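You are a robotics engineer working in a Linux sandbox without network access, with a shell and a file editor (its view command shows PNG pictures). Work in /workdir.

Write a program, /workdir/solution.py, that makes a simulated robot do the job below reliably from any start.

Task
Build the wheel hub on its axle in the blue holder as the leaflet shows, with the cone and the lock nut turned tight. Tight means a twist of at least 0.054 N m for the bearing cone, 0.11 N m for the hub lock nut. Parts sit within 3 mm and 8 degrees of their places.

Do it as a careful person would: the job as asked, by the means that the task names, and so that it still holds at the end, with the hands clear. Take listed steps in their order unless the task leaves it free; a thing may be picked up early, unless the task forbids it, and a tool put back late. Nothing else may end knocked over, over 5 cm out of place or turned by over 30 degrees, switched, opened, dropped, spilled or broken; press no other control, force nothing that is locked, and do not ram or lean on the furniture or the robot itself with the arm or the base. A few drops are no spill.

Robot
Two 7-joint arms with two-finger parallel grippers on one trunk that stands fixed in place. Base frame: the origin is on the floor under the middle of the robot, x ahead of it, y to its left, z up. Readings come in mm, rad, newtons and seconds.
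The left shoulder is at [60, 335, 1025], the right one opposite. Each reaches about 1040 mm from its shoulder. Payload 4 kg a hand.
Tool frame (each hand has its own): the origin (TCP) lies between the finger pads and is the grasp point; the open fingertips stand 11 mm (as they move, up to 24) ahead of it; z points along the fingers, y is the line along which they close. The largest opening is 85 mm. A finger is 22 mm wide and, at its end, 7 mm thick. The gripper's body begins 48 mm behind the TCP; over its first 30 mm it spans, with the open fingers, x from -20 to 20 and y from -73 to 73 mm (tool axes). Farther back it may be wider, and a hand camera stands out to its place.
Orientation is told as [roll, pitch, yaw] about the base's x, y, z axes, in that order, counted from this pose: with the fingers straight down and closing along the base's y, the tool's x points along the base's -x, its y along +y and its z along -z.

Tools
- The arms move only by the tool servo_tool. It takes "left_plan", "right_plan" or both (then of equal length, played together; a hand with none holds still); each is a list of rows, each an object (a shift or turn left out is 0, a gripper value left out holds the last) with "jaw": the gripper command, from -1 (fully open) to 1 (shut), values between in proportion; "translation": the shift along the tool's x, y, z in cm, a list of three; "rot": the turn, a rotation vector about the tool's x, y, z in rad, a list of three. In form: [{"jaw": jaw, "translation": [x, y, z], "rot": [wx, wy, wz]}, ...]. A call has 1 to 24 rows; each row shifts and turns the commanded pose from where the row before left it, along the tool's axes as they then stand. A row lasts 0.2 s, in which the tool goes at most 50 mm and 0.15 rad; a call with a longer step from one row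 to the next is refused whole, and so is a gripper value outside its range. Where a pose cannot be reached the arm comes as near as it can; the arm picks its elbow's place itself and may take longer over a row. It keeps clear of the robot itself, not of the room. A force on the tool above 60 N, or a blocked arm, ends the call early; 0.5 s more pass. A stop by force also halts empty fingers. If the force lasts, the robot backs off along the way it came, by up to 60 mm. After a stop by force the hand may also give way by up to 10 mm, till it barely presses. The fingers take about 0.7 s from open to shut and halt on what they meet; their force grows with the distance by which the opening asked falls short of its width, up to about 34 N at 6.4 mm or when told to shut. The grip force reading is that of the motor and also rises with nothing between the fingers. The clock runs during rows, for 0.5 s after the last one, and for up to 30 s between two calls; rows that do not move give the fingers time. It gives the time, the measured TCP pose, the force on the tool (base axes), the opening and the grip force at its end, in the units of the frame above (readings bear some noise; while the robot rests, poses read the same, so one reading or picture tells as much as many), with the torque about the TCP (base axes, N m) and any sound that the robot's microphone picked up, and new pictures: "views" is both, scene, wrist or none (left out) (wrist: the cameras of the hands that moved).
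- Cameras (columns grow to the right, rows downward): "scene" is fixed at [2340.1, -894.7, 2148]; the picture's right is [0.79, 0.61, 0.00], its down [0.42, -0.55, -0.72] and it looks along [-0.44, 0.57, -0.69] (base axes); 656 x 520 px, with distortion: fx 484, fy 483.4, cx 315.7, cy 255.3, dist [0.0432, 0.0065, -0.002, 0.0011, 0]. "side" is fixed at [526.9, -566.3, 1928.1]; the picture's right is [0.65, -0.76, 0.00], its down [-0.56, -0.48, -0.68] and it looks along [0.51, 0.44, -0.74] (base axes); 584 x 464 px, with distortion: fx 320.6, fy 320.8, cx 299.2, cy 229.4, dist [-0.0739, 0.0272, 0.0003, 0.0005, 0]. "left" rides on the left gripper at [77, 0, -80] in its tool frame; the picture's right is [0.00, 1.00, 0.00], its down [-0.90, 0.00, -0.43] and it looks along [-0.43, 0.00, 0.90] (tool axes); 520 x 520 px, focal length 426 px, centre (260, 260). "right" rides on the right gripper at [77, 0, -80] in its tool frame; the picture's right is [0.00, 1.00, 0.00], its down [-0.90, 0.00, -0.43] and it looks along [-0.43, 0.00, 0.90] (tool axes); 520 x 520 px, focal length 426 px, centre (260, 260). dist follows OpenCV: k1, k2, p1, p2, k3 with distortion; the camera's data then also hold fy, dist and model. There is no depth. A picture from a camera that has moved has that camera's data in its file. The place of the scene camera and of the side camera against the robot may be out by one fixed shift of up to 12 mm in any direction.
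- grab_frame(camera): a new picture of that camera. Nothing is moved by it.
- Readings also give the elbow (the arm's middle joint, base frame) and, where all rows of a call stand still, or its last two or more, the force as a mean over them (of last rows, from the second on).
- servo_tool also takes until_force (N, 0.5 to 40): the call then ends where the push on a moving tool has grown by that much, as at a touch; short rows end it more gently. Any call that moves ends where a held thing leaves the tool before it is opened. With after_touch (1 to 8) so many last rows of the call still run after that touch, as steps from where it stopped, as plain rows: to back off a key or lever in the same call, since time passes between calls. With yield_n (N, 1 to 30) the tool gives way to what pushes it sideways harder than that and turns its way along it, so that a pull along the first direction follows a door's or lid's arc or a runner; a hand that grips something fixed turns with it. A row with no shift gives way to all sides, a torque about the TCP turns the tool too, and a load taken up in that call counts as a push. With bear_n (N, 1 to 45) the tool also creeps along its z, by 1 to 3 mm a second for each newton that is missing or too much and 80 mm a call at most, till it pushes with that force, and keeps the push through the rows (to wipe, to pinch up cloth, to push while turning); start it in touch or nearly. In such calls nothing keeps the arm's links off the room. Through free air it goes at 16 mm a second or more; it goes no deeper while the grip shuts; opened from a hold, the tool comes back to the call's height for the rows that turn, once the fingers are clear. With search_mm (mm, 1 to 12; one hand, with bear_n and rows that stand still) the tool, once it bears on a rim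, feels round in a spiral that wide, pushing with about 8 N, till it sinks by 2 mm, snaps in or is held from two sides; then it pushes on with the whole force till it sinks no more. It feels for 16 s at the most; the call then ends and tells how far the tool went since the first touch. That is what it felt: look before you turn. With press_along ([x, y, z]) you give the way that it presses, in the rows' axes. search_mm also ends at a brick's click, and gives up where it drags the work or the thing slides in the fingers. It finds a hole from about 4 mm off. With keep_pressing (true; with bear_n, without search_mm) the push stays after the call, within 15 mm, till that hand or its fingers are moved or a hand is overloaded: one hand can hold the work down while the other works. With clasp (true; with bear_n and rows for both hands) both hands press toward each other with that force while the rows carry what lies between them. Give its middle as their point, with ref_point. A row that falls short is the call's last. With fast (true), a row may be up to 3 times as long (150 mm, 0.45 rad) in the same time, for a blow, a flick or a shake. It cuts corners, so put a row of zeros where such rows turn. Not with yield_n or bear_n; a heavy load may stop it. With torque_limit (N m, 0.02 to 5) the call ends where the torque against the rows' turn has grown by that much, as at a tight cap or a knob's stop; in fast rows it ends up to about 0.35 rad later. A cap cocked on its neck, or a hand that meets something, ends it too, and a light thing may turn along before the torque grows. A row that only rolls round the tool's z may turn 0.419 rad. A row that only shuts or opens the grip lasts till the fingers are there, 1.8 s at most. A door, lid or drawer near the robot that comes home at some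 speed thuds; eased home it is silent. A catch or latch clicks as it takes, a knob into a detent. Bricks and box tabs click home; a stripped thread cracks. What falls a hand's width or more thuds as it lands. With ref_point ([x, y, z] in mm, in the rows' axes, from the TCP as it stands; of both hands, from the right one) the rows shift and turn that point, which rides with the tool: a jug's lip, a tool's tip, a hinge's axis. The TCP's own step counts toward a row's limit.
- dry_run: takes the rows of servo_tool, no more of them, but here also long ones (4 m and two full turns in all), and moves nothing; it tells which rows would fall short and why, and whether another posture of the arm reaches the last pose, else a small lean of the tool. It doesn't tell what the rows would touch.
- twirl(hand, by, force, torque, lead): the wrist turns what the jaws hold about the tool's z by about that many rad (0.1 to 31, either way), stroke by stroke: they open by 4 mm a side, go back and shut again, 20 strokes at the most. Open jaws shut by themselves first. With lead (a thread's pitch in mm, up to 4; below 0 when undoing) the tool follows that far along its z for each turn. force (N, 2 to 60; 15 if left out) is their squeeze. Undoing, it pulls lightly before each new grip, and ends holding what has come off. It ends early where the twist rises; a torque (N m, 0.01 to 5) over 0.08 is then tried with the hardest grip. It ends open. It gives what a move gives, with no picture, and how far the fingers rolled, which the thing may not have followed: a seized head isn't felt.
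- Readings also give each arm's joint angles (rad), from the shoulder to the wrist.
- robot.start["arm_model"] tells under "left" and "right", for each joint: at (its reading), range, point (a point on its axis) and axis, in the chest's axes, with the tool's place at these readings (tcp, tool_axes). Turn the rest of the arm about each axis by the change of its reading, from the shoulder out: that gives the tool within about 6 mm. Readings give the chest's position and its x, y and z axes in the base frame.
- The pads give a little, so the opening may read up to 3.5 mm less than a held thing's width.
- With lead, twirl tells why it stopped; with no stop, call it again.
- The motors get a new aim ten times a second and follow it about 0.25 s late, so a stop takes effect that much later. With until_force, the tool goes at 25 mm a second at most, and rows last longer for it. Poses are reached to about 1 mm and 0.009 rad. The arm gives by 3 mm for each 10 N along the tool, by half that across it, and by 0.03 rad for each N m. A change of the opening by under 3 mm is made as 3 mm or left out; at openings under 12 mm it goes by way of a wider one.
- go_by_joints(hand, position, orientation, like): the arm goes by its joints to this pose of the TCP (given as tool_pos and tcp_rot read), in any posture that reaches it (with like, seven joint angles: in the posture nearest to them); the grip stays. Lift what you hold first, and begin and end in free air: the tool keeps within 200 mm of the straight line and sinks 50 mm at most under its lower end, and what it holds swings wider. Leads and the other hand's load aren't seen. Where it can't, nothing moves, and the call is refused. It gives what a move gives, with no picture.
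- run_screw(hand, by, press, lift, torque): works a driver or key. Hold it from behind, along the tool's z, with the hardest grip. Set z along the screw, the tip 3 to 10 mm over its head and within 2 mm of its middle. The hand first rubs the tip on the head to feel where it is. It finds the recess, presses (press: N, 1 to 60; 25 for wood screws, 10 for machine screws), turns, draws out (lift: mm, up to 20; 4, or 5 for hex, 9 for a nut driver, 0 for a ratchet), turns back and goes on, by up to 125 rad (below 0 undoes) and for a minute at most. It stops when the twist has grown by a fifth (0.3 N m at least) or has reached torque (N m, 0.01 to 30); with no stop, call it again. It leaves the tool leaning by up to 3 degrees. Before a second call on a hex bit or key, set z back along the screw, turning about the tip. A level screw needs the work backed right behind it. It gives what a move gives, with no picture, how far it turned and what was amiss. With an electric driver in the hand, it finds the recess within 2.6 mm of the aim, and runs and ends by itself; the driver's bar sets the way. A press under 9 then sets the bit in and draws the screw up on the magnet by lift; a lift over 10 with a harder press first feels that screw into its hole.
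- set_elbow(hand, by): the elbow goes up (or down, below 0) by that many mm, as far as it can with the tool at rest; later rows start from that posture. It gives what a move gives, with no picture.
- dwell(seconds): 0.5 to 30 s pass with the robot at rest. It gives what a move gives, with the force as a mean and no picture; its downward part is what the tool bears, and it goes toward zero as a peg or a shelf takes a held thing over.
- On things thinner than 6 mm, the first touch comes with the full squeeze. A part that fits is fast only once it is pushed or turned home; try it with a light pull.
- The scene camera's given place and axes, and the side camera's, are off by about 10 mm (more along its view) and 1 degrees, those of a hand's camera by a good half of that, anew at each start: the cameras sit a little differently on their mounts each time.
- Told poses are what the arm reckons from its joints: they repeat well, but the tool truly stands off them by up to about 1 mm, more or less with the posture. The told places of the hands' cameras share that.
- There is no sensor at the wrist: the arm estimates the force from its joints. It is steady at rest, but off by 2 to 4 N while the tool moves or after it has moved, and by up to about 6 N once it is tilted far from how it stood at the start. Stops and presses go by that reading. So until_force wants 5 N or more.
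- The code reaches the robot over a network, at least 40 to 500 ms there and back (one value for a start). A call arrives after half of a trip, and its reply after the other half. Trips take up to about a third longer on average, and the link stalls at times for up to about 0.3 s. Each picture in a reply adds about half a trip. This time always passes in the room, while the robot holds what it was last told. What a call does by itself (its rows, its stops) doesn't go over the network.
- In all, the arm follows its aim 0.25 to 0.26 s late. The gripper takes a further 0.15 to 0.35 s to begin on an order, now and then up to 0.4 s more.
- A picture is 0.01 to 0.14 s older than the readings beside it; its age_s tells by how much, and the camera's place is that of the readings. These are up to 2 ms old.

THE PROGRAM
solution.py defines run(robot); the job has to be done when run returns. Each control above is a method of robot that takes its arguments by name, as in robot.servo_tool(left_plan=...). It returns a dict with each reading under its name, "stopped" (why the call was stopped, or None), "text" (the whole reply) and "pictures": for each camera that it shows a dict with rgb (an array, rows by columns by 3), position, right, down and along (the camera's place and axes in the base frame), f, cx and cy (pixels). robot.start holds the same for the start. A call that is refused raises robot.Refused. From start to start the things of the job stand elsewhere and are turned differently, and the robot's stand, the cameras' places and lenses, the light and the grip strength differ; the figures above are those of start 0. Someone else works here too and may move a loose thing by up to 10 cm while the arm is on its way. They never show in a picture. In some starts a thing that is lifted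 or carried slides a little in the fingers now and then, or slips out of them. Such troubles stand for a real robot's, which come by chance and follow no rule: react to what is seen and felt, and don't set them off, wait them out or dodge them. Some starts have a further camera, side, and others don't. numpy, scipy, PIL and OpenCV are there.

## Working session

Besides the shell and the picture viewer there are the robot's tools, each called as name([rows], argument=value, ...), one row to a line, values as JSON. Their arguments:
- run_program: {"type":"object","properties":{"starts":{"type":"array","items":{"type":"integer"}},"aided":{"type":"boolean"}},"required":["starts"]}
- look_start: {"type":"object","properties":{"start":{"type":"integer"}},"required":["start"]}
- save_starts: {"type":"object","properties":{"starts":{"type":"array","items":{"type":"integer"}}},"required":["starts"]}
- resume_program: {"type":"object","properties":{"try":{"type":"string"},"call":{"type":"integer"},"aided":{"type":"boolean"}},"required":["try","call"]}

Start 0 reads:
clock: 0.0
left_tool_pos: [417.1, 193.6, 1073.8]
left_tcp_rot: [0.0, 0.0, 0.002]
left_ft_force: [0.0, 0.0, 0.0]
left_ft_torque: [0.0, 0.0, 0.0]
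left_opening: 85.2
left_grip_force: 0.1
left_joint angles: [0.017, 0.201, -0.426, 1.562, 0.084, 1.396, 2.69]
left_elbow: [142.1, 334.9, 1437.9]
right_tool_pos: [431.7, -158.2, 1105.9]
right_tcp_rot: [0.0, 0.0, 0.0]
right_ft_force: [0.0, 0.0, 0.0]
right_ft_torque: [0.0, 0.0, 0.0]
right_opening: 85.2
right_grip_force: 0.1
right_joint angles: [-0.002, 0.281, -0.595, 1.386, 0.155, 1.522, 2.559]
right_elbow: [172.9, -336.9, 1430.1]
chest position: [-0.0, 0.2, 1024.9]
chest axes: [[1.0, 0.0, 0.0], [0.0, 1.0, 0.0], [0.0, 0.0, 1.0]]
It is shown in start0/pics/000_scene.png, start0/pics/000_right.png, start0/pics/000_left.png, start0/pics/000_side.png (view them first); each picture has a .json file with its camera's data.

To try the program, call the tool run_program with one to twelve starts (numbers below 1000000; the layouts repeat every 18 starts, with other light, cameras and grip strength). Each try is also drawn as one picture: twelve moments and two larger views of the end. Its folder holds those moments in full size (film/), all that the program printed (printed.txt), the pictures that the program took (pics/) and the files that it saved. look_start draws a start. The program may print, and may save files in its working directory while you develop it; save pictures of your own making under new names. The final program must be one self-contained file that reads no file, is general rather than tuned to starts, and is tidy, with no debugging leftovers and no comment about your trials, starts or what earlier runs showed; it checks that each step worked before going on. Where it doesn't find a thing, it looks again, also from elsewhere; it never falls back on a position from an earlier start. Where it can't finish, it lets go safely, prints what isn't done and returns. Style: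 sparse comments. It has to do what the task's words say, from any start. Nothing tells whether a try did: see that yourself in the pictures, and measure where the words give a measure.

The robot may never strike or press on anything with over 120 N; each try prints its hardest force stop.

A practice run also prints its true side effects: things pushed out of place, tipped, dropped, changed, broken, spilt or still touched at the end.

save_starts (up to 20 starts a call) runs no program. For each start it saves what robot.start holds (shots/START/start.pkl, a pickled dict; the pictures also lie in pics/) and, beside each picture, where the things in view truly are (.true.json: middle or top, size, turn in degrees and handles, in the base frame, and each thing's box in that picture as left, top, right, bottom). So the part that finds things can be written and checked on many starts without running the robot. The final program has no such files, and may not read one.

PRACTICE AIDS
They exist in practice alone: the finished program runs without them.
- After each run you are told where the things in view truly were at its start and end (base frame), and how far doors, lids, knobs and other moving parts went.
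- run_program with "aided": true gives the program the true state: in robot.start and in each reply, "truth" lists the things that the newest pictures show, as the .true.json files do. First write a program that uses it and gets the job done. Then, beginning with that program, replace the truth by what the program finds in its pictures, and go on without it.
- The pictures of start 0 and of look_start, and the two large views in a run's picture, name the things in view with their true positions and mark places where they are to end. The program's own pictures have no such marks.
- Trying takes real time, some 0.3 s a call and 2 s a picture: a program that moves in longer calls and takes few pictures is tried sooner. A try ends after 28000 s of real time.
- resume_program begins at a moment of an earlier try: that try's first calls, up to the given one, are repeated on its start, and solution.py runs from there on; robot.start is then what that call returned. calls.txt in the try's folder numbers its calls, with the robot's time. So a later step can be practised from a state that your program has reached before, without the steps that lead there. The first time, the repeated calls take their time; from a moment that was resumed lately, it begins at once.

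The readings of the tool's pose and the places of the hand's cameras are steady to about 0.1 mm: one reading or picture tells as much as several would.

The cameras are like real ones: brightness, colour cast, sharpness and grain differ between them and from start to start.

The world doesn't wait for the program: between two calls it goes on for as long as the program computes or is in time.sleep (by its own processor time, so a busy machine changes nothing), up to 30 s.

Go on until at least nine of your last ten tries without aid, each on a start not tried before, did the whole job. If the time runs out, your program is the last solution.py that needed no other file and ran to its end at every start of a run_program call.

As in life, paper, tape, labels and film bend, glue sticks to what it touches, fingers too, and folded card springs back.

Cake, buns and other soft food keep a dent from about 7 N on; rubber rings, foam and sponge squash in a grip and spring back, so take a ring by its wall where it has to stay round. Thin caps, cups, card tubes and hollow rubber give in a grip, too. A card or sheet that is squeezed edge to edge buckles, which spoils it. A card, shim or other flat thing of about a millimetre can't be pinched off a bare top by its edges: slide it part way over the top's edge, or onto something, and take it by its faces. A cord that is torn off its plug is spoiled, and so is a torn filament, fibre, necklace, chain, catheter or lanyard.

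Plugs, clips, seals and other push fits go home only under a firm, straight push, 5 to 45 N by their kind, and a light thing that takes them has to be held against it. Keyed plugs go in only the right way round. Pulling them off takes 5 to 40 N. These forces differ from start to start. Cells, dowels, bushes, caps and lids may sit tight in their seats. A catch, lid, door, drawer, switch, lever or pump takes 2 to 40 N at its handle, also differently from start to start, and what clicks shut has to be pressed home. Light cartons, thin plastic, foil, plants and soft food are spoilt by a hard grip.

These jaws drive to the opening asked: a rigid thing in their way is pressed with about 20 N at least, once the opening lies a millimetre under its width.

```bash
cd /workdir; ls -laR . | head -50; cat start0/pics/*.json; nproc; free -g; python3 -c "import cv2, scipy, numpy; print(cv2.__version__, scipy.__version__, numpy.__version__)"
```

```text
.:
total 16
drwxr-xr-x  4 agent agent 4096 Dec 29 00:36 .
drwxr-xr-x 22 root  root  4096 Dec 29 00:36 ..
drwxr-xr-x  2 agent agent 4096 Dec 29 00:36 pics
drwxr-xr-x  3 agent agent 4096 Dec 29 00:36 start0

./pics:
total 8
drwxr-xr-x 2 agent agent 4096 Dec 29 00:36 .
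drwxr-xr-x 4 agent agent 4096 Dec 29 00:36 ..

./start0:
total 12
drwxr-xr-x 3 agent agent 4096 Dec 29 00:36 .
drwxr-xr-x 4 agent agent 4096 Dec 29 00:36 ..
drwxr-xr-x 2 agent agent 4096 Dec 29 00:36 pics

./start0/pics:
total 1684
drwxr-xr-x 2 agent agent   4096 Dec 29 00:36 .
drwxr-xr-x 3 agent agent   4096 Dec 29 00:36 ..
-rw-r--r-- 1 agent agent    192 Jan  1  1970 000_left.json
-rw-r--r-- 1 agent agent 395423 Jan  1  1970 000_left.png
-rw-r--r-- 1 agent agent    194 Jan  1  1970 000_right.json
-rw-r--r-- 1 agent agent 304970 Jan  1  1970 000_right.png
-rw-r--r-- 1 agent agent    274 Jan  1  1970 000_scene.json
-rw-r--r-- 1 agent agent 556245 Jan  1  1970 000_scene.png
-rw-r--r-- 1 agent agent    275 Jan  1  1970 000_side.json
-rw-r--r-- 1 agent agent 435610 Jan  1  1970 000_side.png
{"position": [340.5, 192.4, 1153.8], "right": [-0.0022, 1.0, 0.0004], "down": [0.9031, 0.0019, 0.4294], "along": [0.4294, 0.0013, -0.9031], "f": 426.0, "cx": 260.0, "cy": 260.0, "age_s": 0.02}{"position": [354.9, -158.5, 1183.9], "right": [-0.0005, 1.0, 0.0006], "down": [0.9031, 0.0002, 0.4295], "along": [0.4295, 0.0007, -0.9031], "f": 426.0, "cx": 260.0, "cy": 260.0, "age_s": 0.031}{"position": [2340.1, -894.7, 2148.0], "right": [0.7945, 0.6073, 0.0], "down": [0.4206, -0.5502, -0.7214], "along": [-0.4381, 0.5731, -0.6925], "f": 484.0, "cx": 315.7, "cy": 255.3, "fy": 483.4, "dist": [0.0432, 0.0065, -0.002, 0.0011, 0], "model": "radial", "age_s": 0.043}{"position": [526.9, -566.3, 1928.1], "right": [0.6498, -0.7601, 0.0], "down": [-0.5605, -0.4792, -0.6755], "along": [0.5134, 0.4389, -0.7374], "f": 320.6, "cx": 299.2, "cy": 229.4, "fy": 320.8, "dist": [-0.0739, 0.0272, 0.0003, 0.0005, 0], "model": "radial", "age_s": 0.038}2
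               total        used        free      shared  buff/cache   available
Mem:               3           0           3           0           0           3
Swap:              0           0           0
4.12.0 1.16.1 2.3.5
```

View /workdir/start0/pics/000_scene.png

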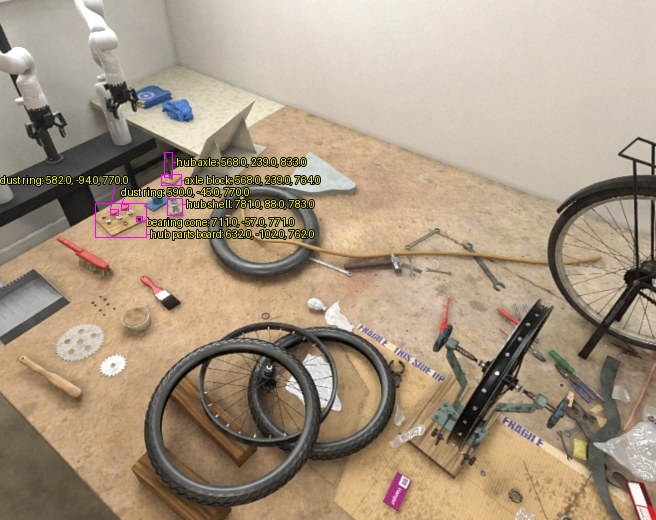

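View /workdir/start0/pics/000_right.png

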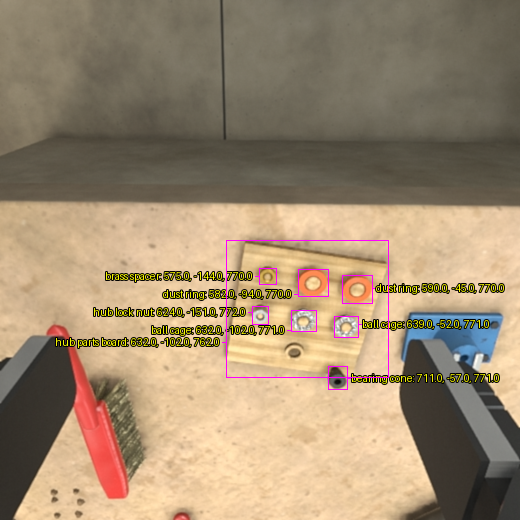

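View /workdir/start0/pics/000_left.png

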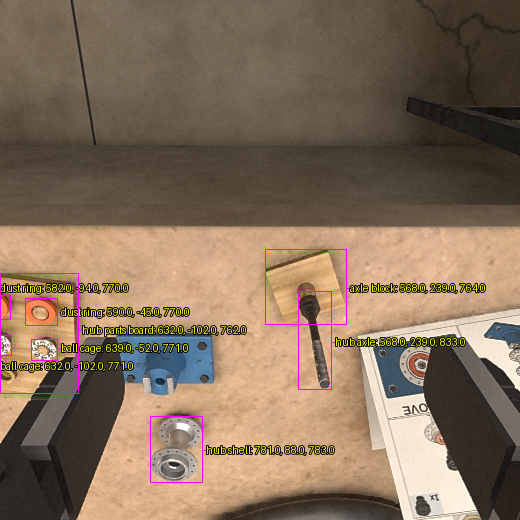

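View /workdir/start0/pics/000_side.png

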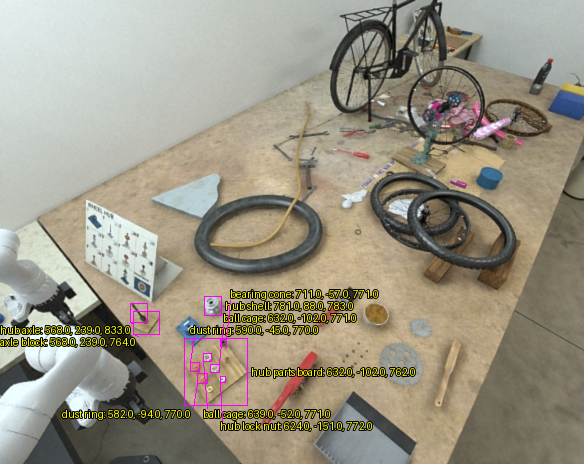

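save_starts(starts=[0,1,2,3,4,5,6,7,8,9,10,11,12,13,14,15,16,17])

```text
shots/0: start.pkl, pics/000_scene.true.json, pics/000_right.true.json, pics/000_left.true.json, pics/000_side.true.json
shots/1: start.pkl, pics/000_scene.true.json, pics/000_right.true.json, pics/000_left.true.json, pics/000_side.true.json
shots/2: start.pkl, pics/000_scene.true.json, pics/000_right.true.json, pics/000_left.true.json, pics/000_side.true.json
shots/3: start.pkl, pics/000_scene.true.json, pics/000_right.true.json, pics/000_left.true.json, pics/000_side.true.json
shots/4: start.pkl, pics/000_scene.true.json, pics/000_right.true.json, pics/000_left.true.json, pics/000_side.true.json
shots/5: start.pkl, pics/000_scene.true.json, pics/000_right.true.json, pics/000_left.true.json, pics/000_side.true.json
shots/6: start.pkl, pics/000_scene.true.json, pics/000_right.true.json, pics/000_left.true.json, pics/000_side.true.json
shots/7: start.pkl, pics/000_scene.true.json, pics/000_right.true.json, pics/000_left.true.json, pics/000_side.true.json
shots/8: start.pkl, pics/000_scene.true.json, pics/000_right.true.json, pics/000_left.true.json, pics/000_side.true.json
shots/9: start.pkl, pics/000_scene.true.json, pics/000_right.true.json, pics/000_left.true.json, pics/000_side.true.json
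shots/10: start.pkl, pics/000_scene.true.json, pics/000_right.true.json, pics/000_left.true.json, pics/000_side.true.json
shots/11: start.pkl, pics/000_scene.true.json, pics/000_right.true.json, pics/000_left.true.json, pics/000_side.true.json
shots/12: start.pkl, pics/000_scene.true.json, pics/000_right.true.json, pics/000_left.true.json, pics/000_side.true.json
shots/13: start.pkl, pics/000_scene.true.json, pics/000_right.true.json, pics/000_left.true.json, pics/000_side.true.json
shots/14: start.pkl, pics/000_scene.true.json, pics/000_right.true.json, pics/000_left.true.json, pics/000_side.true.json
shots/15: start.pkl, pics/000_scene.true.json, pics/000_right.true.json, pics/000_left.true.json, pics/000_side.true.json
shots/16: start.pkl, pics/000_scene.true.json, pics/000_right.true.json, pics/000_left.true.json, pics/000_side.true.json
shots/17: start.pkl, pics/000_scene.true.json, pics/000_right.true.json, pics/000_left.true.json, pics/000_side.true.json
```

```bash
cd /workdir; ls -R shots/0; for c in scene right left side; do echo $c; cat shots/0/pics/000_$c.true.json; echo; done; python3 -c "
import pickle
d=pickle.load(open('shots/0/start.pkl','rb'))
for k,v in d.items():
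    if k=='pictures':
        for c,p in v.items(): print(c,{a:(b if a!='rgb' else b.shape) for a,b in p.items()})
    else: print(k,v)
"
```

```text
shots/0:
pics
start.pkl

shots/0/pics:
000_left.json
000_left.png
000_left.true.json
000_right.json
000_right.png
000_right.true.json
000_scene.json
000_scene.png
000_scene.true.json
000_side.json
000_side.png
000_side.true.json
scene
{"time_s": 0.0, "things": [{"name": "hub axle", "centre": [568.0, 239.0, 833.0], "size": [21.0, 21.0, 146.0], "yaw": -70.0, "tilt": 0, "foot_top_z": [760.0, 906.0], "box": [164, 152, 172, 177]}, {"name": "dust ring", "centre": [590.0, -45.0, 770.0], "size": [32.0, 32.0, 5.0], "yaw": -99.0, "tilt": 0, "foot_top_z": [768.0, 773.0], "box": [121, 204, 128, 210]}, {"name": "ball cage", "centre": [639.0, -52.0, 771.0], "size": [28.0, 28.0, 7.0], "yaw": -99.0, "tilt": 0, "foot_top_z": [768.0, 775.0]}, {"name": "hub shell", "centre": [781.0, 88.0, 783.0], "size": [56.0, 56.0, 66.0], "yaw": 153.0, "tilt": 0, "foot_top_z": [750.0, 816.0], "box": [167, 198, 182, 215]}, {"name": "ball cage", "centre": [632.0, -102.0, 771.0], "size": [28.0, 28.0, 7.0], "yaw": -99.0, "tilt": 0, "foot_top_z": [768.0, 775.0]}, {"name": "dust ring", "centre": [582.0, -94.0, 770.0], "size": [32.0, 32.0, 5.0], "yaw": -99.0, "tilt": 0, "foot_top_z": [768.0, 773.0], "box": [110, 209, 118, 215]}, {"name": "brass spacer", "centre": [575.0, -144.0, 770.0], "size": [18.0, 18.0, 5.0], "yaw": -99.0, "tilt": 0, "foot_top_z": [768.0, 773.0]}, {"name": "bearing cone", "centre": [711.0, -57.0, 771.0], "size": [21.0, 21.0, 22.0], "yaw": -50.0, "tilt": 0, "foot_top_z": [760.0, 782.0], "box": [136, 216, 142, 221]}, {"name": "hub lock nut", "centre": [624.0, -151.0, 772.0], "size": [17.0, 20.0, 8.0], "yaw": -99.0, "tilt": 0, "foot_top_z": [768.0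, 776.0]}, {"name": "axle block", "centre": [568.0, 239.0, 764.0], "size": [70.0, 70.0, 28.0], "yaw": -70.0, "tilt": 0, "foot_top_z": [750.0, 777.0], "box": [161, 174, 181, 185]}, {"name": "hub parts board", "centre": [632.0, -102.0, 762.0], "size": [160.0, 160.0, 24.0], "yaw": -99.0, "tilt": 0, "foot_top_z": [750.0, 774.0], "box": [95, 203, 146, 237]}]}
right
{"time_s": 0.0, "things": [{"name": "hub axle", "centre": [568.0, 239.0, 833.0], "size": [21.0, 21.0, 146.0], "yaw": -70.0, "tilt": 0, "foot_top_z": [760.0, 906.0]}, {"name": "dust ring", "centre": [590.0, -45.0, 770.0], "size": [32.0, 32.0, 5.0], "yaw": -99.0, "tilt": 0, "foot_top_z": [768.0, 773.0], "box": [342, 275, 372, 303]}, {"name": "ball cage", "centre": [639.0, -52.0, 771.0], "size": [28.0, 28.0, 7.0], "yaw": -99.0, "tilt": 0, "foot_top_z": [768.0, 775.0], "box": [334, 316, 358, 337]}, {"name": "hub shell", "centre": [781.0, 88.0, 783.0], "size": [56.0, 56.0, 66.0], "yaw": 153.0, "tilt": 0, "foot_top_z": [750.0, 816.0]}, {"name": "ball cage", "centre": [632.0, -102.0, 771.0], "size": [28.0, 28.0, 7.0], "yaw": -99.0, "tilt": 0, "foot_top_z": [768.0, 775.0], "box": [291, 310, 316, 331]}, {"name": "dust ring", "centre": [582.0, -94.0, 770.0], "size": [32.0, 32.0, 5.0], "yaw": -99.0, "tilt": 0, "foot_top_z": [768.0, 773.0], "box": [298, 269, 328, 296]}, {"name": "brass spacer", "centre": [575.0, -144.0, 770.0], "size": [18.0, 18.0, 5.0], "yaw": -99.0, "tilt": 0, "foot_top_z": [768.0, 773.0], "box": [259, 268, 276, 284]}, {"name": "bearing cone", "centre": [711.0, -57.0, 771.0], "size": [21.0, 21.0, 22.0], "yaw": -50.0, "tilt": 0, "foot_top_z": [760.0, 782.0], "box": [328, 366, 347, 389]}, {"name": "hub lock nut", "centre": [624.0, -151.0, 772.0], "size": [17.0, 20.0, 8.0], "yaw": -99.0, "tilt": 0, "foot_top_z":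 [768.0, 776.0], "box": [252, 306, 268, 324]}, {"name": "axle block", "centre": [568.0, 239.0, 764.0], "size": [70.0, 70.0, 28.0], "yaw": -70.0, "tilt": 0, "foot_top_z": [750.0, 777.0]}, {"name": "hub parts board", "centre": [632.0, -102.0, 762.0], "size": [160.0, 160.0, 24.0], "yaw": -99.0, "tilt": 0, "foot_top_z": [750.0, 774.0], "box": [226, 240, 388, 377]}]}
left
{"time_s": 0.0, "things": [{"name": "hub axle", "centre": [568.0, 239.0, 833.0], "size": [21.0, 21.0, 146.0], "yaw": -70.0, "tilt": 0, "foot_top_z": [760.0, 906.0], "box": [298, 291, 331, 389]}, {"name": "dust ring", "centre": [590.0, -45.0, 770.0], "size": [32.0, 32.0, 5.0], "yaw": -99.0, "tilt": 0, "foot_top_z": [768.0, 773.0], "box": [25, 298, 57, 325]}, {"name": "ball cage", "centre": [639.0, -52.0, 771.0], "size": [28.0, 28.0, 7.0], "yaw": -99.0, "tilt": 0, "foot_top_z": [768.0, 775.0], "box": [31, 339, 57, 360]}, {"name": "hub shell", "centre": [781.0, 88.0, 783.0], "size": [56.0, 56.0, 66.0], "yaw": 153.0, "tilt": 0, "foot_top_z": [750.0, 816.0], "box": [150, 416, 202, 482]}, {"name": "ball cage", "centre": [632.0, -102.0, 771.0], "size": [28.0, 28.0, 7.0], "yaw": -99.0, "tilt": 0, "foot_top_z": [768.0, 775.0], "box": [0, 335, 11, 355]}, {"name": "dust ring", "centre": [582.0, -94.0, 770.0], "size": [32.0, 32.0, 5.0], "yaw": -99.0, "tilt": 0, "foot_top_z": [768.0, 773.0], "box": [0, 295, 10, 319]}, {"name": "brass spacer", "centre": [575.0, -144.0, 770.0], "size": [18.0, 18.0, 5.0], "yaw": -99.0, "tilt": 0, "foot_top_z": [768.0, 773.0]}, {"name": "bearing cone", "centre": [711.0, -57.0, 771.0], "size": [21.0, 21.0, 22.0], "yaw": -50.0, "tilt": 0, "foot_top_z": [760.0, 782.0]}, {"name": "hub lock nut", "centre": [624.0, -151.0, 772.0], "size": [17.0, 20.0, 8.0], "yaw": -99.0, "tilt": 0, "foot_top_z": [768.0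, 776.0]}, {"name": "axle block", "centre": [568.0, 239.0, 764.0], "size": [70.0, 70.0, 28.0], "yaw": -70.0, "tilt": 0, "foot_top_z": [750.0, 777.0], "box": [265, 249, 346, 324]}, {"name": "hub parts board", "centre": [632.0, -102.0, 762.0], "size": [160.0, 160.0, 24.0], "yaw": -99.0, "tilt": 0, "foot_top_z": [750.0, 774.0], "box": [0, 273, 78, 393]}]}
side
{"time_s": 0.0, "things": [{"name": "hub axle", "centre": [568.0, 239.0, 833.0], "size": [21.0, 21.0, 146.0], "yaw": -70.0, "tilt": 0, "foot_top_z": [760.0, 906.0], "box": [130, 303, 147, 322]}, {"name": "dust ring", "centre": [590.0, -45.0, 770.0], "size": [32.0, 32.0, 5.0], "yaw": -99.0, "tilt": 0, "foot_top_z": [768.0, 773.0], "box": [190, 362, 199, 371]}, {"name": "ball cage", "centre": [639.0, -52.0, 771.0], "size": [28.0, 28.0, 7.0], "yaw": -99.0, "tilt": 0, "foot_top_z": [768.0, 775.0], "box": [203, 353, 211, 361]}, {"name": "hub shell", "centre": [781.0, 88.0, 783.0], "size": [56.0, 56.0, 66.0], "yaw": 153.0, "tilt": 0, "foot_top_z": [750.0, 816.0], "box": [204, 296, 221, 315]}, {"name": "ball cage", "centre": [632.0, -102.0, 771.0], "size": [28.0, 28.0, 7.0], "yaw": -99.0, "tilt": 0, "foot_top_z": [768.0, 775.0], "box": [210, 364, 219, 372]}, {"name": "dust ring", "centre": [582.0, -94.0, 770.0], "size": [32.0, 32.0, 5.0], "yaw": -99.0, "tilt": 0, "foot_top_z": [768.0, 773.0], "box": [197, 373, 207, 383]}, {"name": "brass spacer", "centre": [575.0, -144.0, 770.0], "size": [18.0, 18.0, 5.0], "yaw": -99.0, "tilt": 0, "foot_top_z": [768.0, 773.0]}, {"name": "bearing cone", "centre": [711.0, -57.0, 771.0], "size": [21.0, 21.0, 22.0], "yaw": -50.0, "tilt": 0, "foot_top_z": [760.0, 782.0], "box": [220, 339, 226, 346]}, {"name": "hub lock nut", "centre": [624.0, -151.0, 772.0], "size": [17.0, 20.0, 8.0], "yaw": -99.0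, "tilt": 0, "foot_top_z": [768.0, 776.0], "box": [220, 376, 225, 382]}, {"name": "axle block", "centre": [568.0, 239.0, 764.0], "size": [70.0, 70.0, 28.0], "yaw": -70.0, "tilt": 0, "foot_top_z": [750.0, 777.0], "box": [133, 311, 159, 334]}, {"name": "hub parts board", "centre": [632.0, -102.0, 762.0], "size": [160.0, 160.0, 24.0], "yaw": -99.0, "tilt": 0, "foot_top_z": [750.0, 774.0], "box": [184, 338, 247, 405]}]}
stopped None
text clock: 0.0
left_tool_pos: [417.1, 193.6, 1073.8]
left_tcp_rot: [0.0, 0.0, 0.002]
left_ft_force: [0.0, 0.0, 0.0]
left_ft_torque: [0.0, 0.0, 0.0]
left_opening: 85.2
left_grip_force: 0.1
left_joint angles: [0.017, 0.201, -0.426, 1.562, 0.084, 1.396, 2.69]
left_elbow: [142.1, 334.9, 1437.9]
right_tool_pos: [431.7, -158.2, 1105.9]
right_tcp_rot: [0.0, 0.0, 0.0]
right_ft_force: [0.0, 0.0, 0.0]
right_ft_torque: [0.0, 0.0, 0.0]
right_opening: 85.2
right_grip_force: 0.1
right_joint angles: [-0.002, 0.281, -0.595, 1.386, 0.155, 1.522, 2.559]
right_elbow: [172.9, -336.9, 1430.1]
chest position: [-0.0, 0.2, 1024.9]
chest axes: [[1.0, 0.0, 0.0], [0.0, 1.0, 0.0], [0.0, 0.0, 1.0]]
clock 0.0
left_tool_pos [417.1, 193.6, 1073.8]
left_tcp_rot [0.0, 0.0, 0.002]
left_ft_force [0.0, 0.0, 0.0]
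left_ft_torque [0.0, 0.0, 0.0]
left_opening 85.2
left_grip_force 0.1
left_joint angles [0.017, 0.201, -0.426, 1.562, 0.084, 1.396, 2.69]
left_elbow [142.1, 334.9, 1437.9]
right_tool_pos [431.7, -158.2, 1105.9]
right_tcp_rot [0.0, 0.0, 0.0]
right_ft_force [0.0, 0.0, 0.0]
right_ft_torque [0.0, 0.0, 0.0]
right_opening 85.2
right_grip_force 0.1
right_joint angles [-0.002, 0.281, -0.595, 1.386, 0.155, 1.522, 2.559]
right_elbow [172.9, -336.9, 1430.1]
chest position [-0.0, 0.2, 1024.9]
chest axes [[1.0, 0.0, 0.0], [0.0, 1.0, 0.0], [0.0, 0.0, 1.0]]
scene {'position': array([2340.1, -894.7, 2148. ]), 'right': array([0.7945, 0.6073, 0.    ]), 'down': array([ 0.4206, -0.5502, -0.7214]), 'along': array([-0.4381,  0.5731, -0.6925]), 'f': 484.0, 'cx': 315.7, 'cy': 255.3, 'fy': 483.4, 'dist': array([ 0.0432,  0.0065, -0.002 ,  0.0011,  0.    ]), 'model': 'radial', 'age_s': 0.043, 'rgb': (520, 656, 3)}
right {'position': array([ 354.9, -158.5, 1183.9]), 'right': array([-5.e-04,  1.e+00,  6.e-04]), 'down': array([9.031e-01, 2.000e-04, 4.295e-01]), 'along': array([ 4.295e-01,  7.000e-04, -9.031e-01]), 'f': 426.0, 'cx': 260.0, 'cy': 260.0, 'age_s': 0.031, 'rgb': (520, 520, 3)}
left {'position': array([ 340.5,  192.4, 1153.8]), 'right': array([-2.2e-03,  1.0e+00,  4.0e-04]), 'down': array([0.9031, 0.0019, 0.4294]), 'along': array([ 0.4294,  0.0013, -0.9031]), 'f': 426.0, 'cx': 260.0, 'cy': 260.0, 'age_s': 0.02, 'rgb': (520, 520, 3)}
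side {'position': array([ 526.9, -566.3, 1928.1]), 'right': array([ 0.6498, -0.7601,  0.    ]), 'down': array([-0.5605, -0.4792, -0.6755]), 'along': array([ 0.5134,  0.4389, -0.7374]), 'f': 320.6, 'cx': 299.2, 'cy': 229.4, 'fy': 320.8, 'dist': array([-0.0739,  0.0272,  0.0003,  0.0005,  0.    ]), 'model': 'radial', 'age_s': 0.038, 'rgb': (464, 584, 3)}
arm_model {'left': {'at': [0.01763, 0.20124, -0.42586, 1.56259, 0.08343, 1.39661, 2.68955], 'range': [[-3.05433, 3.05433], [-2.19911, 2.19911], [-3.05433, 3.05433], [0.03491, 2.53073], [-3.05433, 3.05433], [-2.04204, 2.04204], [-3.05433, 3.05433]], 'point': [[60.0, 330.0, -128.4], [60.1, 335.4, 0.0], [102.2, 341.0, 206.1], [141.6, 334.5, 412.8], [323.7, 239.4, 377.1], [417.5, 193.8, 358.7], [417.3, 193.6, 191.2]], 'axis': [[0.0, 0.0, -1.0], [0.0176, 0.9998, 0.0], [0.1998, -0.0035, 0.9798], [0.4207, 0.9034, -0.0825], [0.8865, -0.4288, -0.1739], [0.4353, 0.9003, -0.0005], [-0.0008, -0.0002, -1.0]], 'slides': [False, False, False, False, False, False, False], 'tcp': [417.2, 193.6, 49.2], 'tool_axes': [[-1.0, -0.0017, 0.0008], [-0.0017, 1.0, -0.0002], [-0.0008, -0.0002, -1.0]]}, 'right': {'at': [-0.00105, 0.28135, -0.59481, 1.38666, 0.15603, 1.52105, 2.5583], 'range': [[-3.05433, 3.05433], [-2.19911, 2.19911], [-3.05433, 3.05433], [0.03491, 2.53073], [-3.05433, 3.05433], [-2.04204, 2.04204], [-3.05433, 3.05433]], 'point': [[60.0, -330.0, -128.4], [60.0, -335.4, 0.0], [118.4, -341.8, 202.1], [173.4, -336.6, 405.2], [343.7, -216.7, 395.8], [431.9, -158.3, 390.5], [431.7, -158.1, 223.0]], 'axis': [[0.0, 0.0, 1.0], [0.001, 1.0, 0.0], [-0.2776, 0.0003, -0.9607], [-0.5375, 0.8288, 0.1555], [-0.8337, -0.55, 0.0501], [-0.5507, 0.8347, 0.0003], [0.0005, 0.0, 1.0]], 'slides': [False, False, False, False, False, False, False], 'tcp': [431.7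, -158.1, 81.0], 'tool_axes': [[-1.0, 0.0, 0.0005], [0.0, 1.0, 0.0], [-0.0005, 0.0, -1.0]]}}
```

```bash
cd /workdir; mkdir -p v; cat > sheet.py <<'E'
import sys, cv2, numpy as np
def sheet(paths, out, cols=3, scale=1.0, labels=None):
    ims=[cv2.imread(p) if isinstance(p,str) else p for p in paths]
    ims=[cv2.resize(i,None,fx=scale,fy=scale,interpolation=cv2.INTER_AREA if scale<1 else cv2.INTER_CUBIC) for i in ims]
    h=max(i.shape[0] for i in ims); w=max(i.shape[1] for i in ims)
    rows=(len(ims)+cols-1)//cols
    S=np.zeros((rows*h,cols*w,3),np.uint8)
    for k,i in enumerate(ims):
        r,c=divmod(k,cols); S[r*h:r*h+i.shape[0],c*w:c*w+i.shape[1]]=i
        if labels: cv2.putText(S,str(labels[k]),(c*w+4,r*h+16),0,0.5,(0,255,255),1)
    cv2.imwrite(out,S)
E
python3 -c "
from sheet import *
import json
sheet([f'shots/{s}/pics/000_{c}.png' for s in range(0,6) for c in ('right','left')],'v/a.png',4,0.8,[f'{s}{c}' for s in range(0,6) for c in 'RL'])
sheet([f'shots/{s}/pics/000_{c}.png' for s in range(6,12) for c in ('right','left')],'v/b.png',4,0.8,[f'{s}{c}' for s in range(6,12) for c in 'RL'])
sheet([f'shots/{s}/pics/000_{c}.png' for s in range(12,18) for c in ('right','left')],'v/c.png',4,0.8,[f'{s}{c}' for s in range(12,18) for c in 'RL'])
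for s in range(18):
    t=json.load(open(f'shots/{s}/pics/000_scene.true.json'))['things']
    print(s)
    for x in t: print('   ',x['name'],x['centre'],x['size'],x['yaw'],x['tilt'],x['foot_top_z']) if s<4 else None
    print('  ',[(x['name'].split()[-1],x['centre'],x['yaw']) for x in t if x['name'] in ('hub axle','hub shell','bearing cone','hub parts board')])
"
```

```text
0
    hub axle [568.0, 239.0, 833.0] [21.0, 21.0, 146.0] -70.0 0 [760.0, 906.0]
    dust ring [590.0, -45.0, 770.0] [32.0, 32.0, 5.0] -99.0 0 [768.0, 773.0]
    ball cage [639.0, -52.0, 771.0] [28.0, 28.0, 7.0] -99.0 0 [768.0, 775.0]
    hub shell [781.0, 88.0, 783.0] [56.0, 56.0, 66.0] 153.0 0 [750.0, 816.0]
    ball cage [632.0, -102.0, 771.0] [28.0, 28.0, 7.0] -99.0 0 [768.0, 775.0]
    dust ring [582.0, -94.0, 770.0] [32.0, 32.0, 5.0] -99.0 0 [768.0, 773.0]
    brass spacer [575.0, -144.0, 770.0] [18.0, 18.0, 5.0] -99.0 0 [768.0, 773.0]
    bearing cone [711.0, -57.0, 771.0] [21.0, 21.0, 22.0] -50.0 0 [760.0, 782.0]
    hub lock nut [624.0, -151.0, 772.0] [17.0, 20.0, 8.0] -99.0 0 [768.0, 776.0]
    axle block [568.0, 239.0, 764.0] [70.0, 70.0, 28.0] -70.0 0 [750.0, 777.0]
    hub parts board [632.0, -102.0, 762.0] [160.0, 160.0, 24.0] -99.0 0 [750.0, 774.0]
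   [('axle', [568.0, 239.0, 833.0], -70.0), ('shell', [781.0, 88.0, 783.0], 153.0), ('cone', [711.0, -57.0, 771.0], -50.0), ('board', [632.0, -102.0, 762.0], -99.0)]
1
    hub axle [299.0, 519.0, 833.0] [21.0, 21.0, 146.0] -38.0 0 [760.0, 906.0]
    dust ring [589.0, 417.0, 770.0] [32.0, 32.0, 5.0] -59.0 0 [768.0, 773.0]
    ball cage [632.0, 442.0, 771.0] [28.0, 28.0, 7.0] -59.0 0 [768.0, 775.0]
    hub shell [490.0, 611.0, 783.0] [56.0, 56.0, 66.0] -67.0 0 [750.0, 816.0]
    ball cage [658.0, 400.0, 771.0] [28.0, 28.0, 7.0] -59.0 0 [768.0, 775.0]
    dust ring [615.0, 374.0, 770.0] [32.0, 32.0, 5.0] -59.0 0 [768.0, 773.0]
    brass spacer [641.0, 331.0, 770.0] [18.0, 18.0, 5.0] -59.0 0 [768.0, 773.0]
    bearing cone [369.0, 566.0, 761.0] [21.0, 21.0, 22.0] -23.0 0 [750.0, 772.0]
    hub lock nut [684.0, 357.0, 772.0] [17.0, 20.0, 8.0] -59.0 0 [768.0, 776.0]
    axle block [299.0, 519.0, 764.0] [70.0, 70.0, 28.0] -38.0 0 [750.0, 777.0]
    hub parts board [658.0, 400.0, 762.0] [160.0, 160.0, 24.0] -59.0 0 [750.0, 774.0]
   [('axle', [299.0, 519.0, 833.0], -38.0), ('shell', [490.0, 611.0, 783.0], -67.0), ('cone', [369.0, 566.0, 761.0], -23.0), ('board', [658.0, 400.0, 762.0], -59.0)]
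2
    hub axle [598.0, 262.0, 833.0] [21.0, 21.0, 146.0] -124.0 0 [760.0, 906.0]
    dust ring [633.0, -34.0, 770.0] [32.0, 32.0, 5.0] -88.0 0 [768.0, 773.0]
    ball cage [683.0, -33.0, 771.0] [28.0, 28.0, 7.0] -88.0 0 [768.0, 775.0]
    hub shell [769.0, 193.0, 783.0] [56.0, 56.0, 66.0] 165.0 0 [750.0, 816.0]
    ball cage [684.0, -83.0, 771.0] [28.0, 28.0, 7.0] -88.0 0 [768.0, 775.0]
    dust ring [634.0, -84.0, 770.0] [32.0, 32.0, 5.0] -88.0 0 [768.0, 773.0]
    brass spacer [636.0, -134.0, 770.0] [18.0, 18.0, 5.0] -88.0 0 [768.0, 773.0]
    bearing cone [681.0, 254.0, 761.0] [21.0, 21.0, 22.0] 157.0 0 [750.0, 772.0]
    hub lock nut [686.0, -133.0, 772.0] [17.0, 20.0, 8.0] -88.0 0 [768.0, 776.0]
    axle block [598.0, 262.0, 764.0] [70.0, 70.0, 28.0] -124.0 0 [750.0, 777.0]
    hand brush [750.0, -300.0, 789.0] [284.0, 36.0, 78.0] 5.0 0 [750.0, 828.0]
    hub parts board [684.0, -83.0, 762.0] [160.0, 160.0, 24.0] -88.0 0 [750.0, 774.0]
   [('axle', [598.0, 262.0, 833.0], -124.0), ('shell', [769.0, 193.0, 783.0], 165.0), ('cone', [681.0, 254.0, 761.0], 157.0), ('board', [684.0, -83.0, 762.0], -88.0)]
3
    hub axle [586.0, 219.0, 833.0] [21.0, 21.0, 146.0] -96.0 0 [760.0, 906.0]
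    dust ring [618.0, -77.0, 770.0] [32.0, 32.0, 5.0] -102.0 0 [768.0, 773.0]
    ball cage [667.0, -88.0, 771.0] [28.0, 28.0, 7.0] -102.0 0 [768.0, 775.0]
    hub shell [563.0, 127.0, 783.0] [56.0, 56.0, 66.0] 154.0 0 [750.0, 816.0]
    ball cage [656.0, -137.0, 771.0] [28.0, 28.0, 7.0] -102.0 0 [768.0, 775.0]
    dust ring [607.0, -126.0, 770.0] [32.0, 32.0, 5.0] -102.0 0 [768.0, 773.0]
    brass spacer [597.0, -175.0, 770.0] [18.0, 18.0, 5.0] -102.0 0 [768.0, 773.0]
    bearing cone [560.0, 26.0, 761.0] [21.0, 21.0, 22.0] 83.0 0 [750.0, 772.0]
    hub lock nut [646.0, -186.0, 772.0] [17.0, 20.0, 8.0] -102.0 0 [768.0, 776.0]
    axle block [586.0, 219.0, 764.0] [70.0, 70.0, 28.0] -96.0 0 [750.0, 777.0]
    hub parts board [656.0, -137.0, 762.0] [160.0, 160.0, 24.0] -102.0 0 [750.0, 774.0]
    leaflet [688.0, 522.0, 883.0] [420.0, 193.0, 265.0] -77.0 0 [750.0, 1015.0]
    hand brush [750.0, -350.0, 789.0] [284.0, 36.0, 78.0] 5.0 0 [750.0, 828.0]
   [('axle', [586.0, 219.0, 833.0], -96.0), ('shell', [563.0, 127.0, 783.0], 154.0), ('cone', [560.0, 26.0, 761.0], 83.0), ('board', [656.0, -137.0, 762.0], -102.0)]
4
   [('axle', [646.0, 279.0, 833.0], -125.0), ('shell', [560.0, 166.0, 783.0], -10.0), ('cone', [591.0, 82.0, 761.0], -148.0), ('board', [648.0, -67.0, 762.0], -78.0)]
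5
   [('axle', [700.0, 214.0, 833.0], -112.0), ('shell', [566.0, 130.0, 783.0], 164.0), ('cone', [698.0, 79.0, 771.0], 30.0)]
6
   [('axle', [572.0, 273.0, 833.0], -75.0), ('shell', [724.0, 241.0, 783.0], -16.0), ('cone', [573.0, 146.0, 761.0], -121.0), ('board', [688.0, -131.0, 762.0], -112.0)]
7
   [('axle', [367.0, 426.0, 833.0], -33.0), ('shell', [522.0, 578.0, 783.0], 141.0), ('cone', [639.0, 490.0, 761.0], -99.0), ('board', [603.0, 273.0, 762.0], -45.0)]
8
   [('axle', [604.0, 246.0, 833.0], -67.0), ('shell', [777.0, 120.0, 783.0], -164.0), ('cone', [696.0, -193.0, 771.0], -153.0), ('board', [686.0, -116.0, 762.0], -121.0)]
9
   [('axle', [587.0, 189.0, 833.0], -70.0), ('shell', [558.0, 79.0, 783.0], 18.0), ('cone', [577.0, -31.0, 761.0], -155.0)]
10
   [('axle', [644.0, 255.0, 833.0], -79.0), ('shell', [565.0, 7.0, 783.0], 16.0), ('cone', [604.0, -83.0, 761.0], 109.0)]
11
   [('axle', [579.0, 256.0, 833.0], -111.0), ('shell', [796.0, 141.0, 783.0], -31.0), ('cone', [588.0, 35.0, 761.0], 14.0), ('board', [696.0, -127.0, 762.0], -97.0)]
12
   [('axle', [583.0, 278.0, 833.0], -93.0), ('shell', [814.0, -62.0, 783.0], -94.0), ('cone', [773.0, 30.0, 761.0], 170.0), ('board', [623.0, -123.0, 762.0], -89.0)]
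13
   [('axle', [306.0, 482.0, 833.0], -45.0), ('shell', [477.0, 564.0, 783.0], 105.0), ('cone', [451.0, 363.0, 761.0], -57.0)]
14
   [('axle', [338.0, 460.0, 833.0], -31.0), ('shell', [551.0, 601.0, 783.0], 5.0), ('cone', [458.0, 455.0, 771.0], -171.0), ('board', [556.0, 330.0, 762.0], -69.0)]
15
   [('axle', [313.0, 515.0, 833.0], -47.0), ('shell', [174.0, 562.0, 783.0], -6.0), ('cone', [685.0, 487.0, 761.0], 64.0), ('board', [591.0, 320.0, 762.0], -44.0)]
16
   [('axle', [602.0, 225.0, 833.0], -88.0), ('shell', [725.0, 154.0, 783.0], -62.0), ('cone', [771.0, -168.0, 771.0], 139.0), ('board', [682.0, -112.0, 762.0], -75.0)]
17
   [('axle', [568.0, 137.0, 833.0], -115.0), ('shell', [784.0, 45.0, 783.0], 37.0), ('cone', [762.0, -112.0, 761.0], -131.0), ('board', [611.0, -106.0, 762.0], -91.0)]
```

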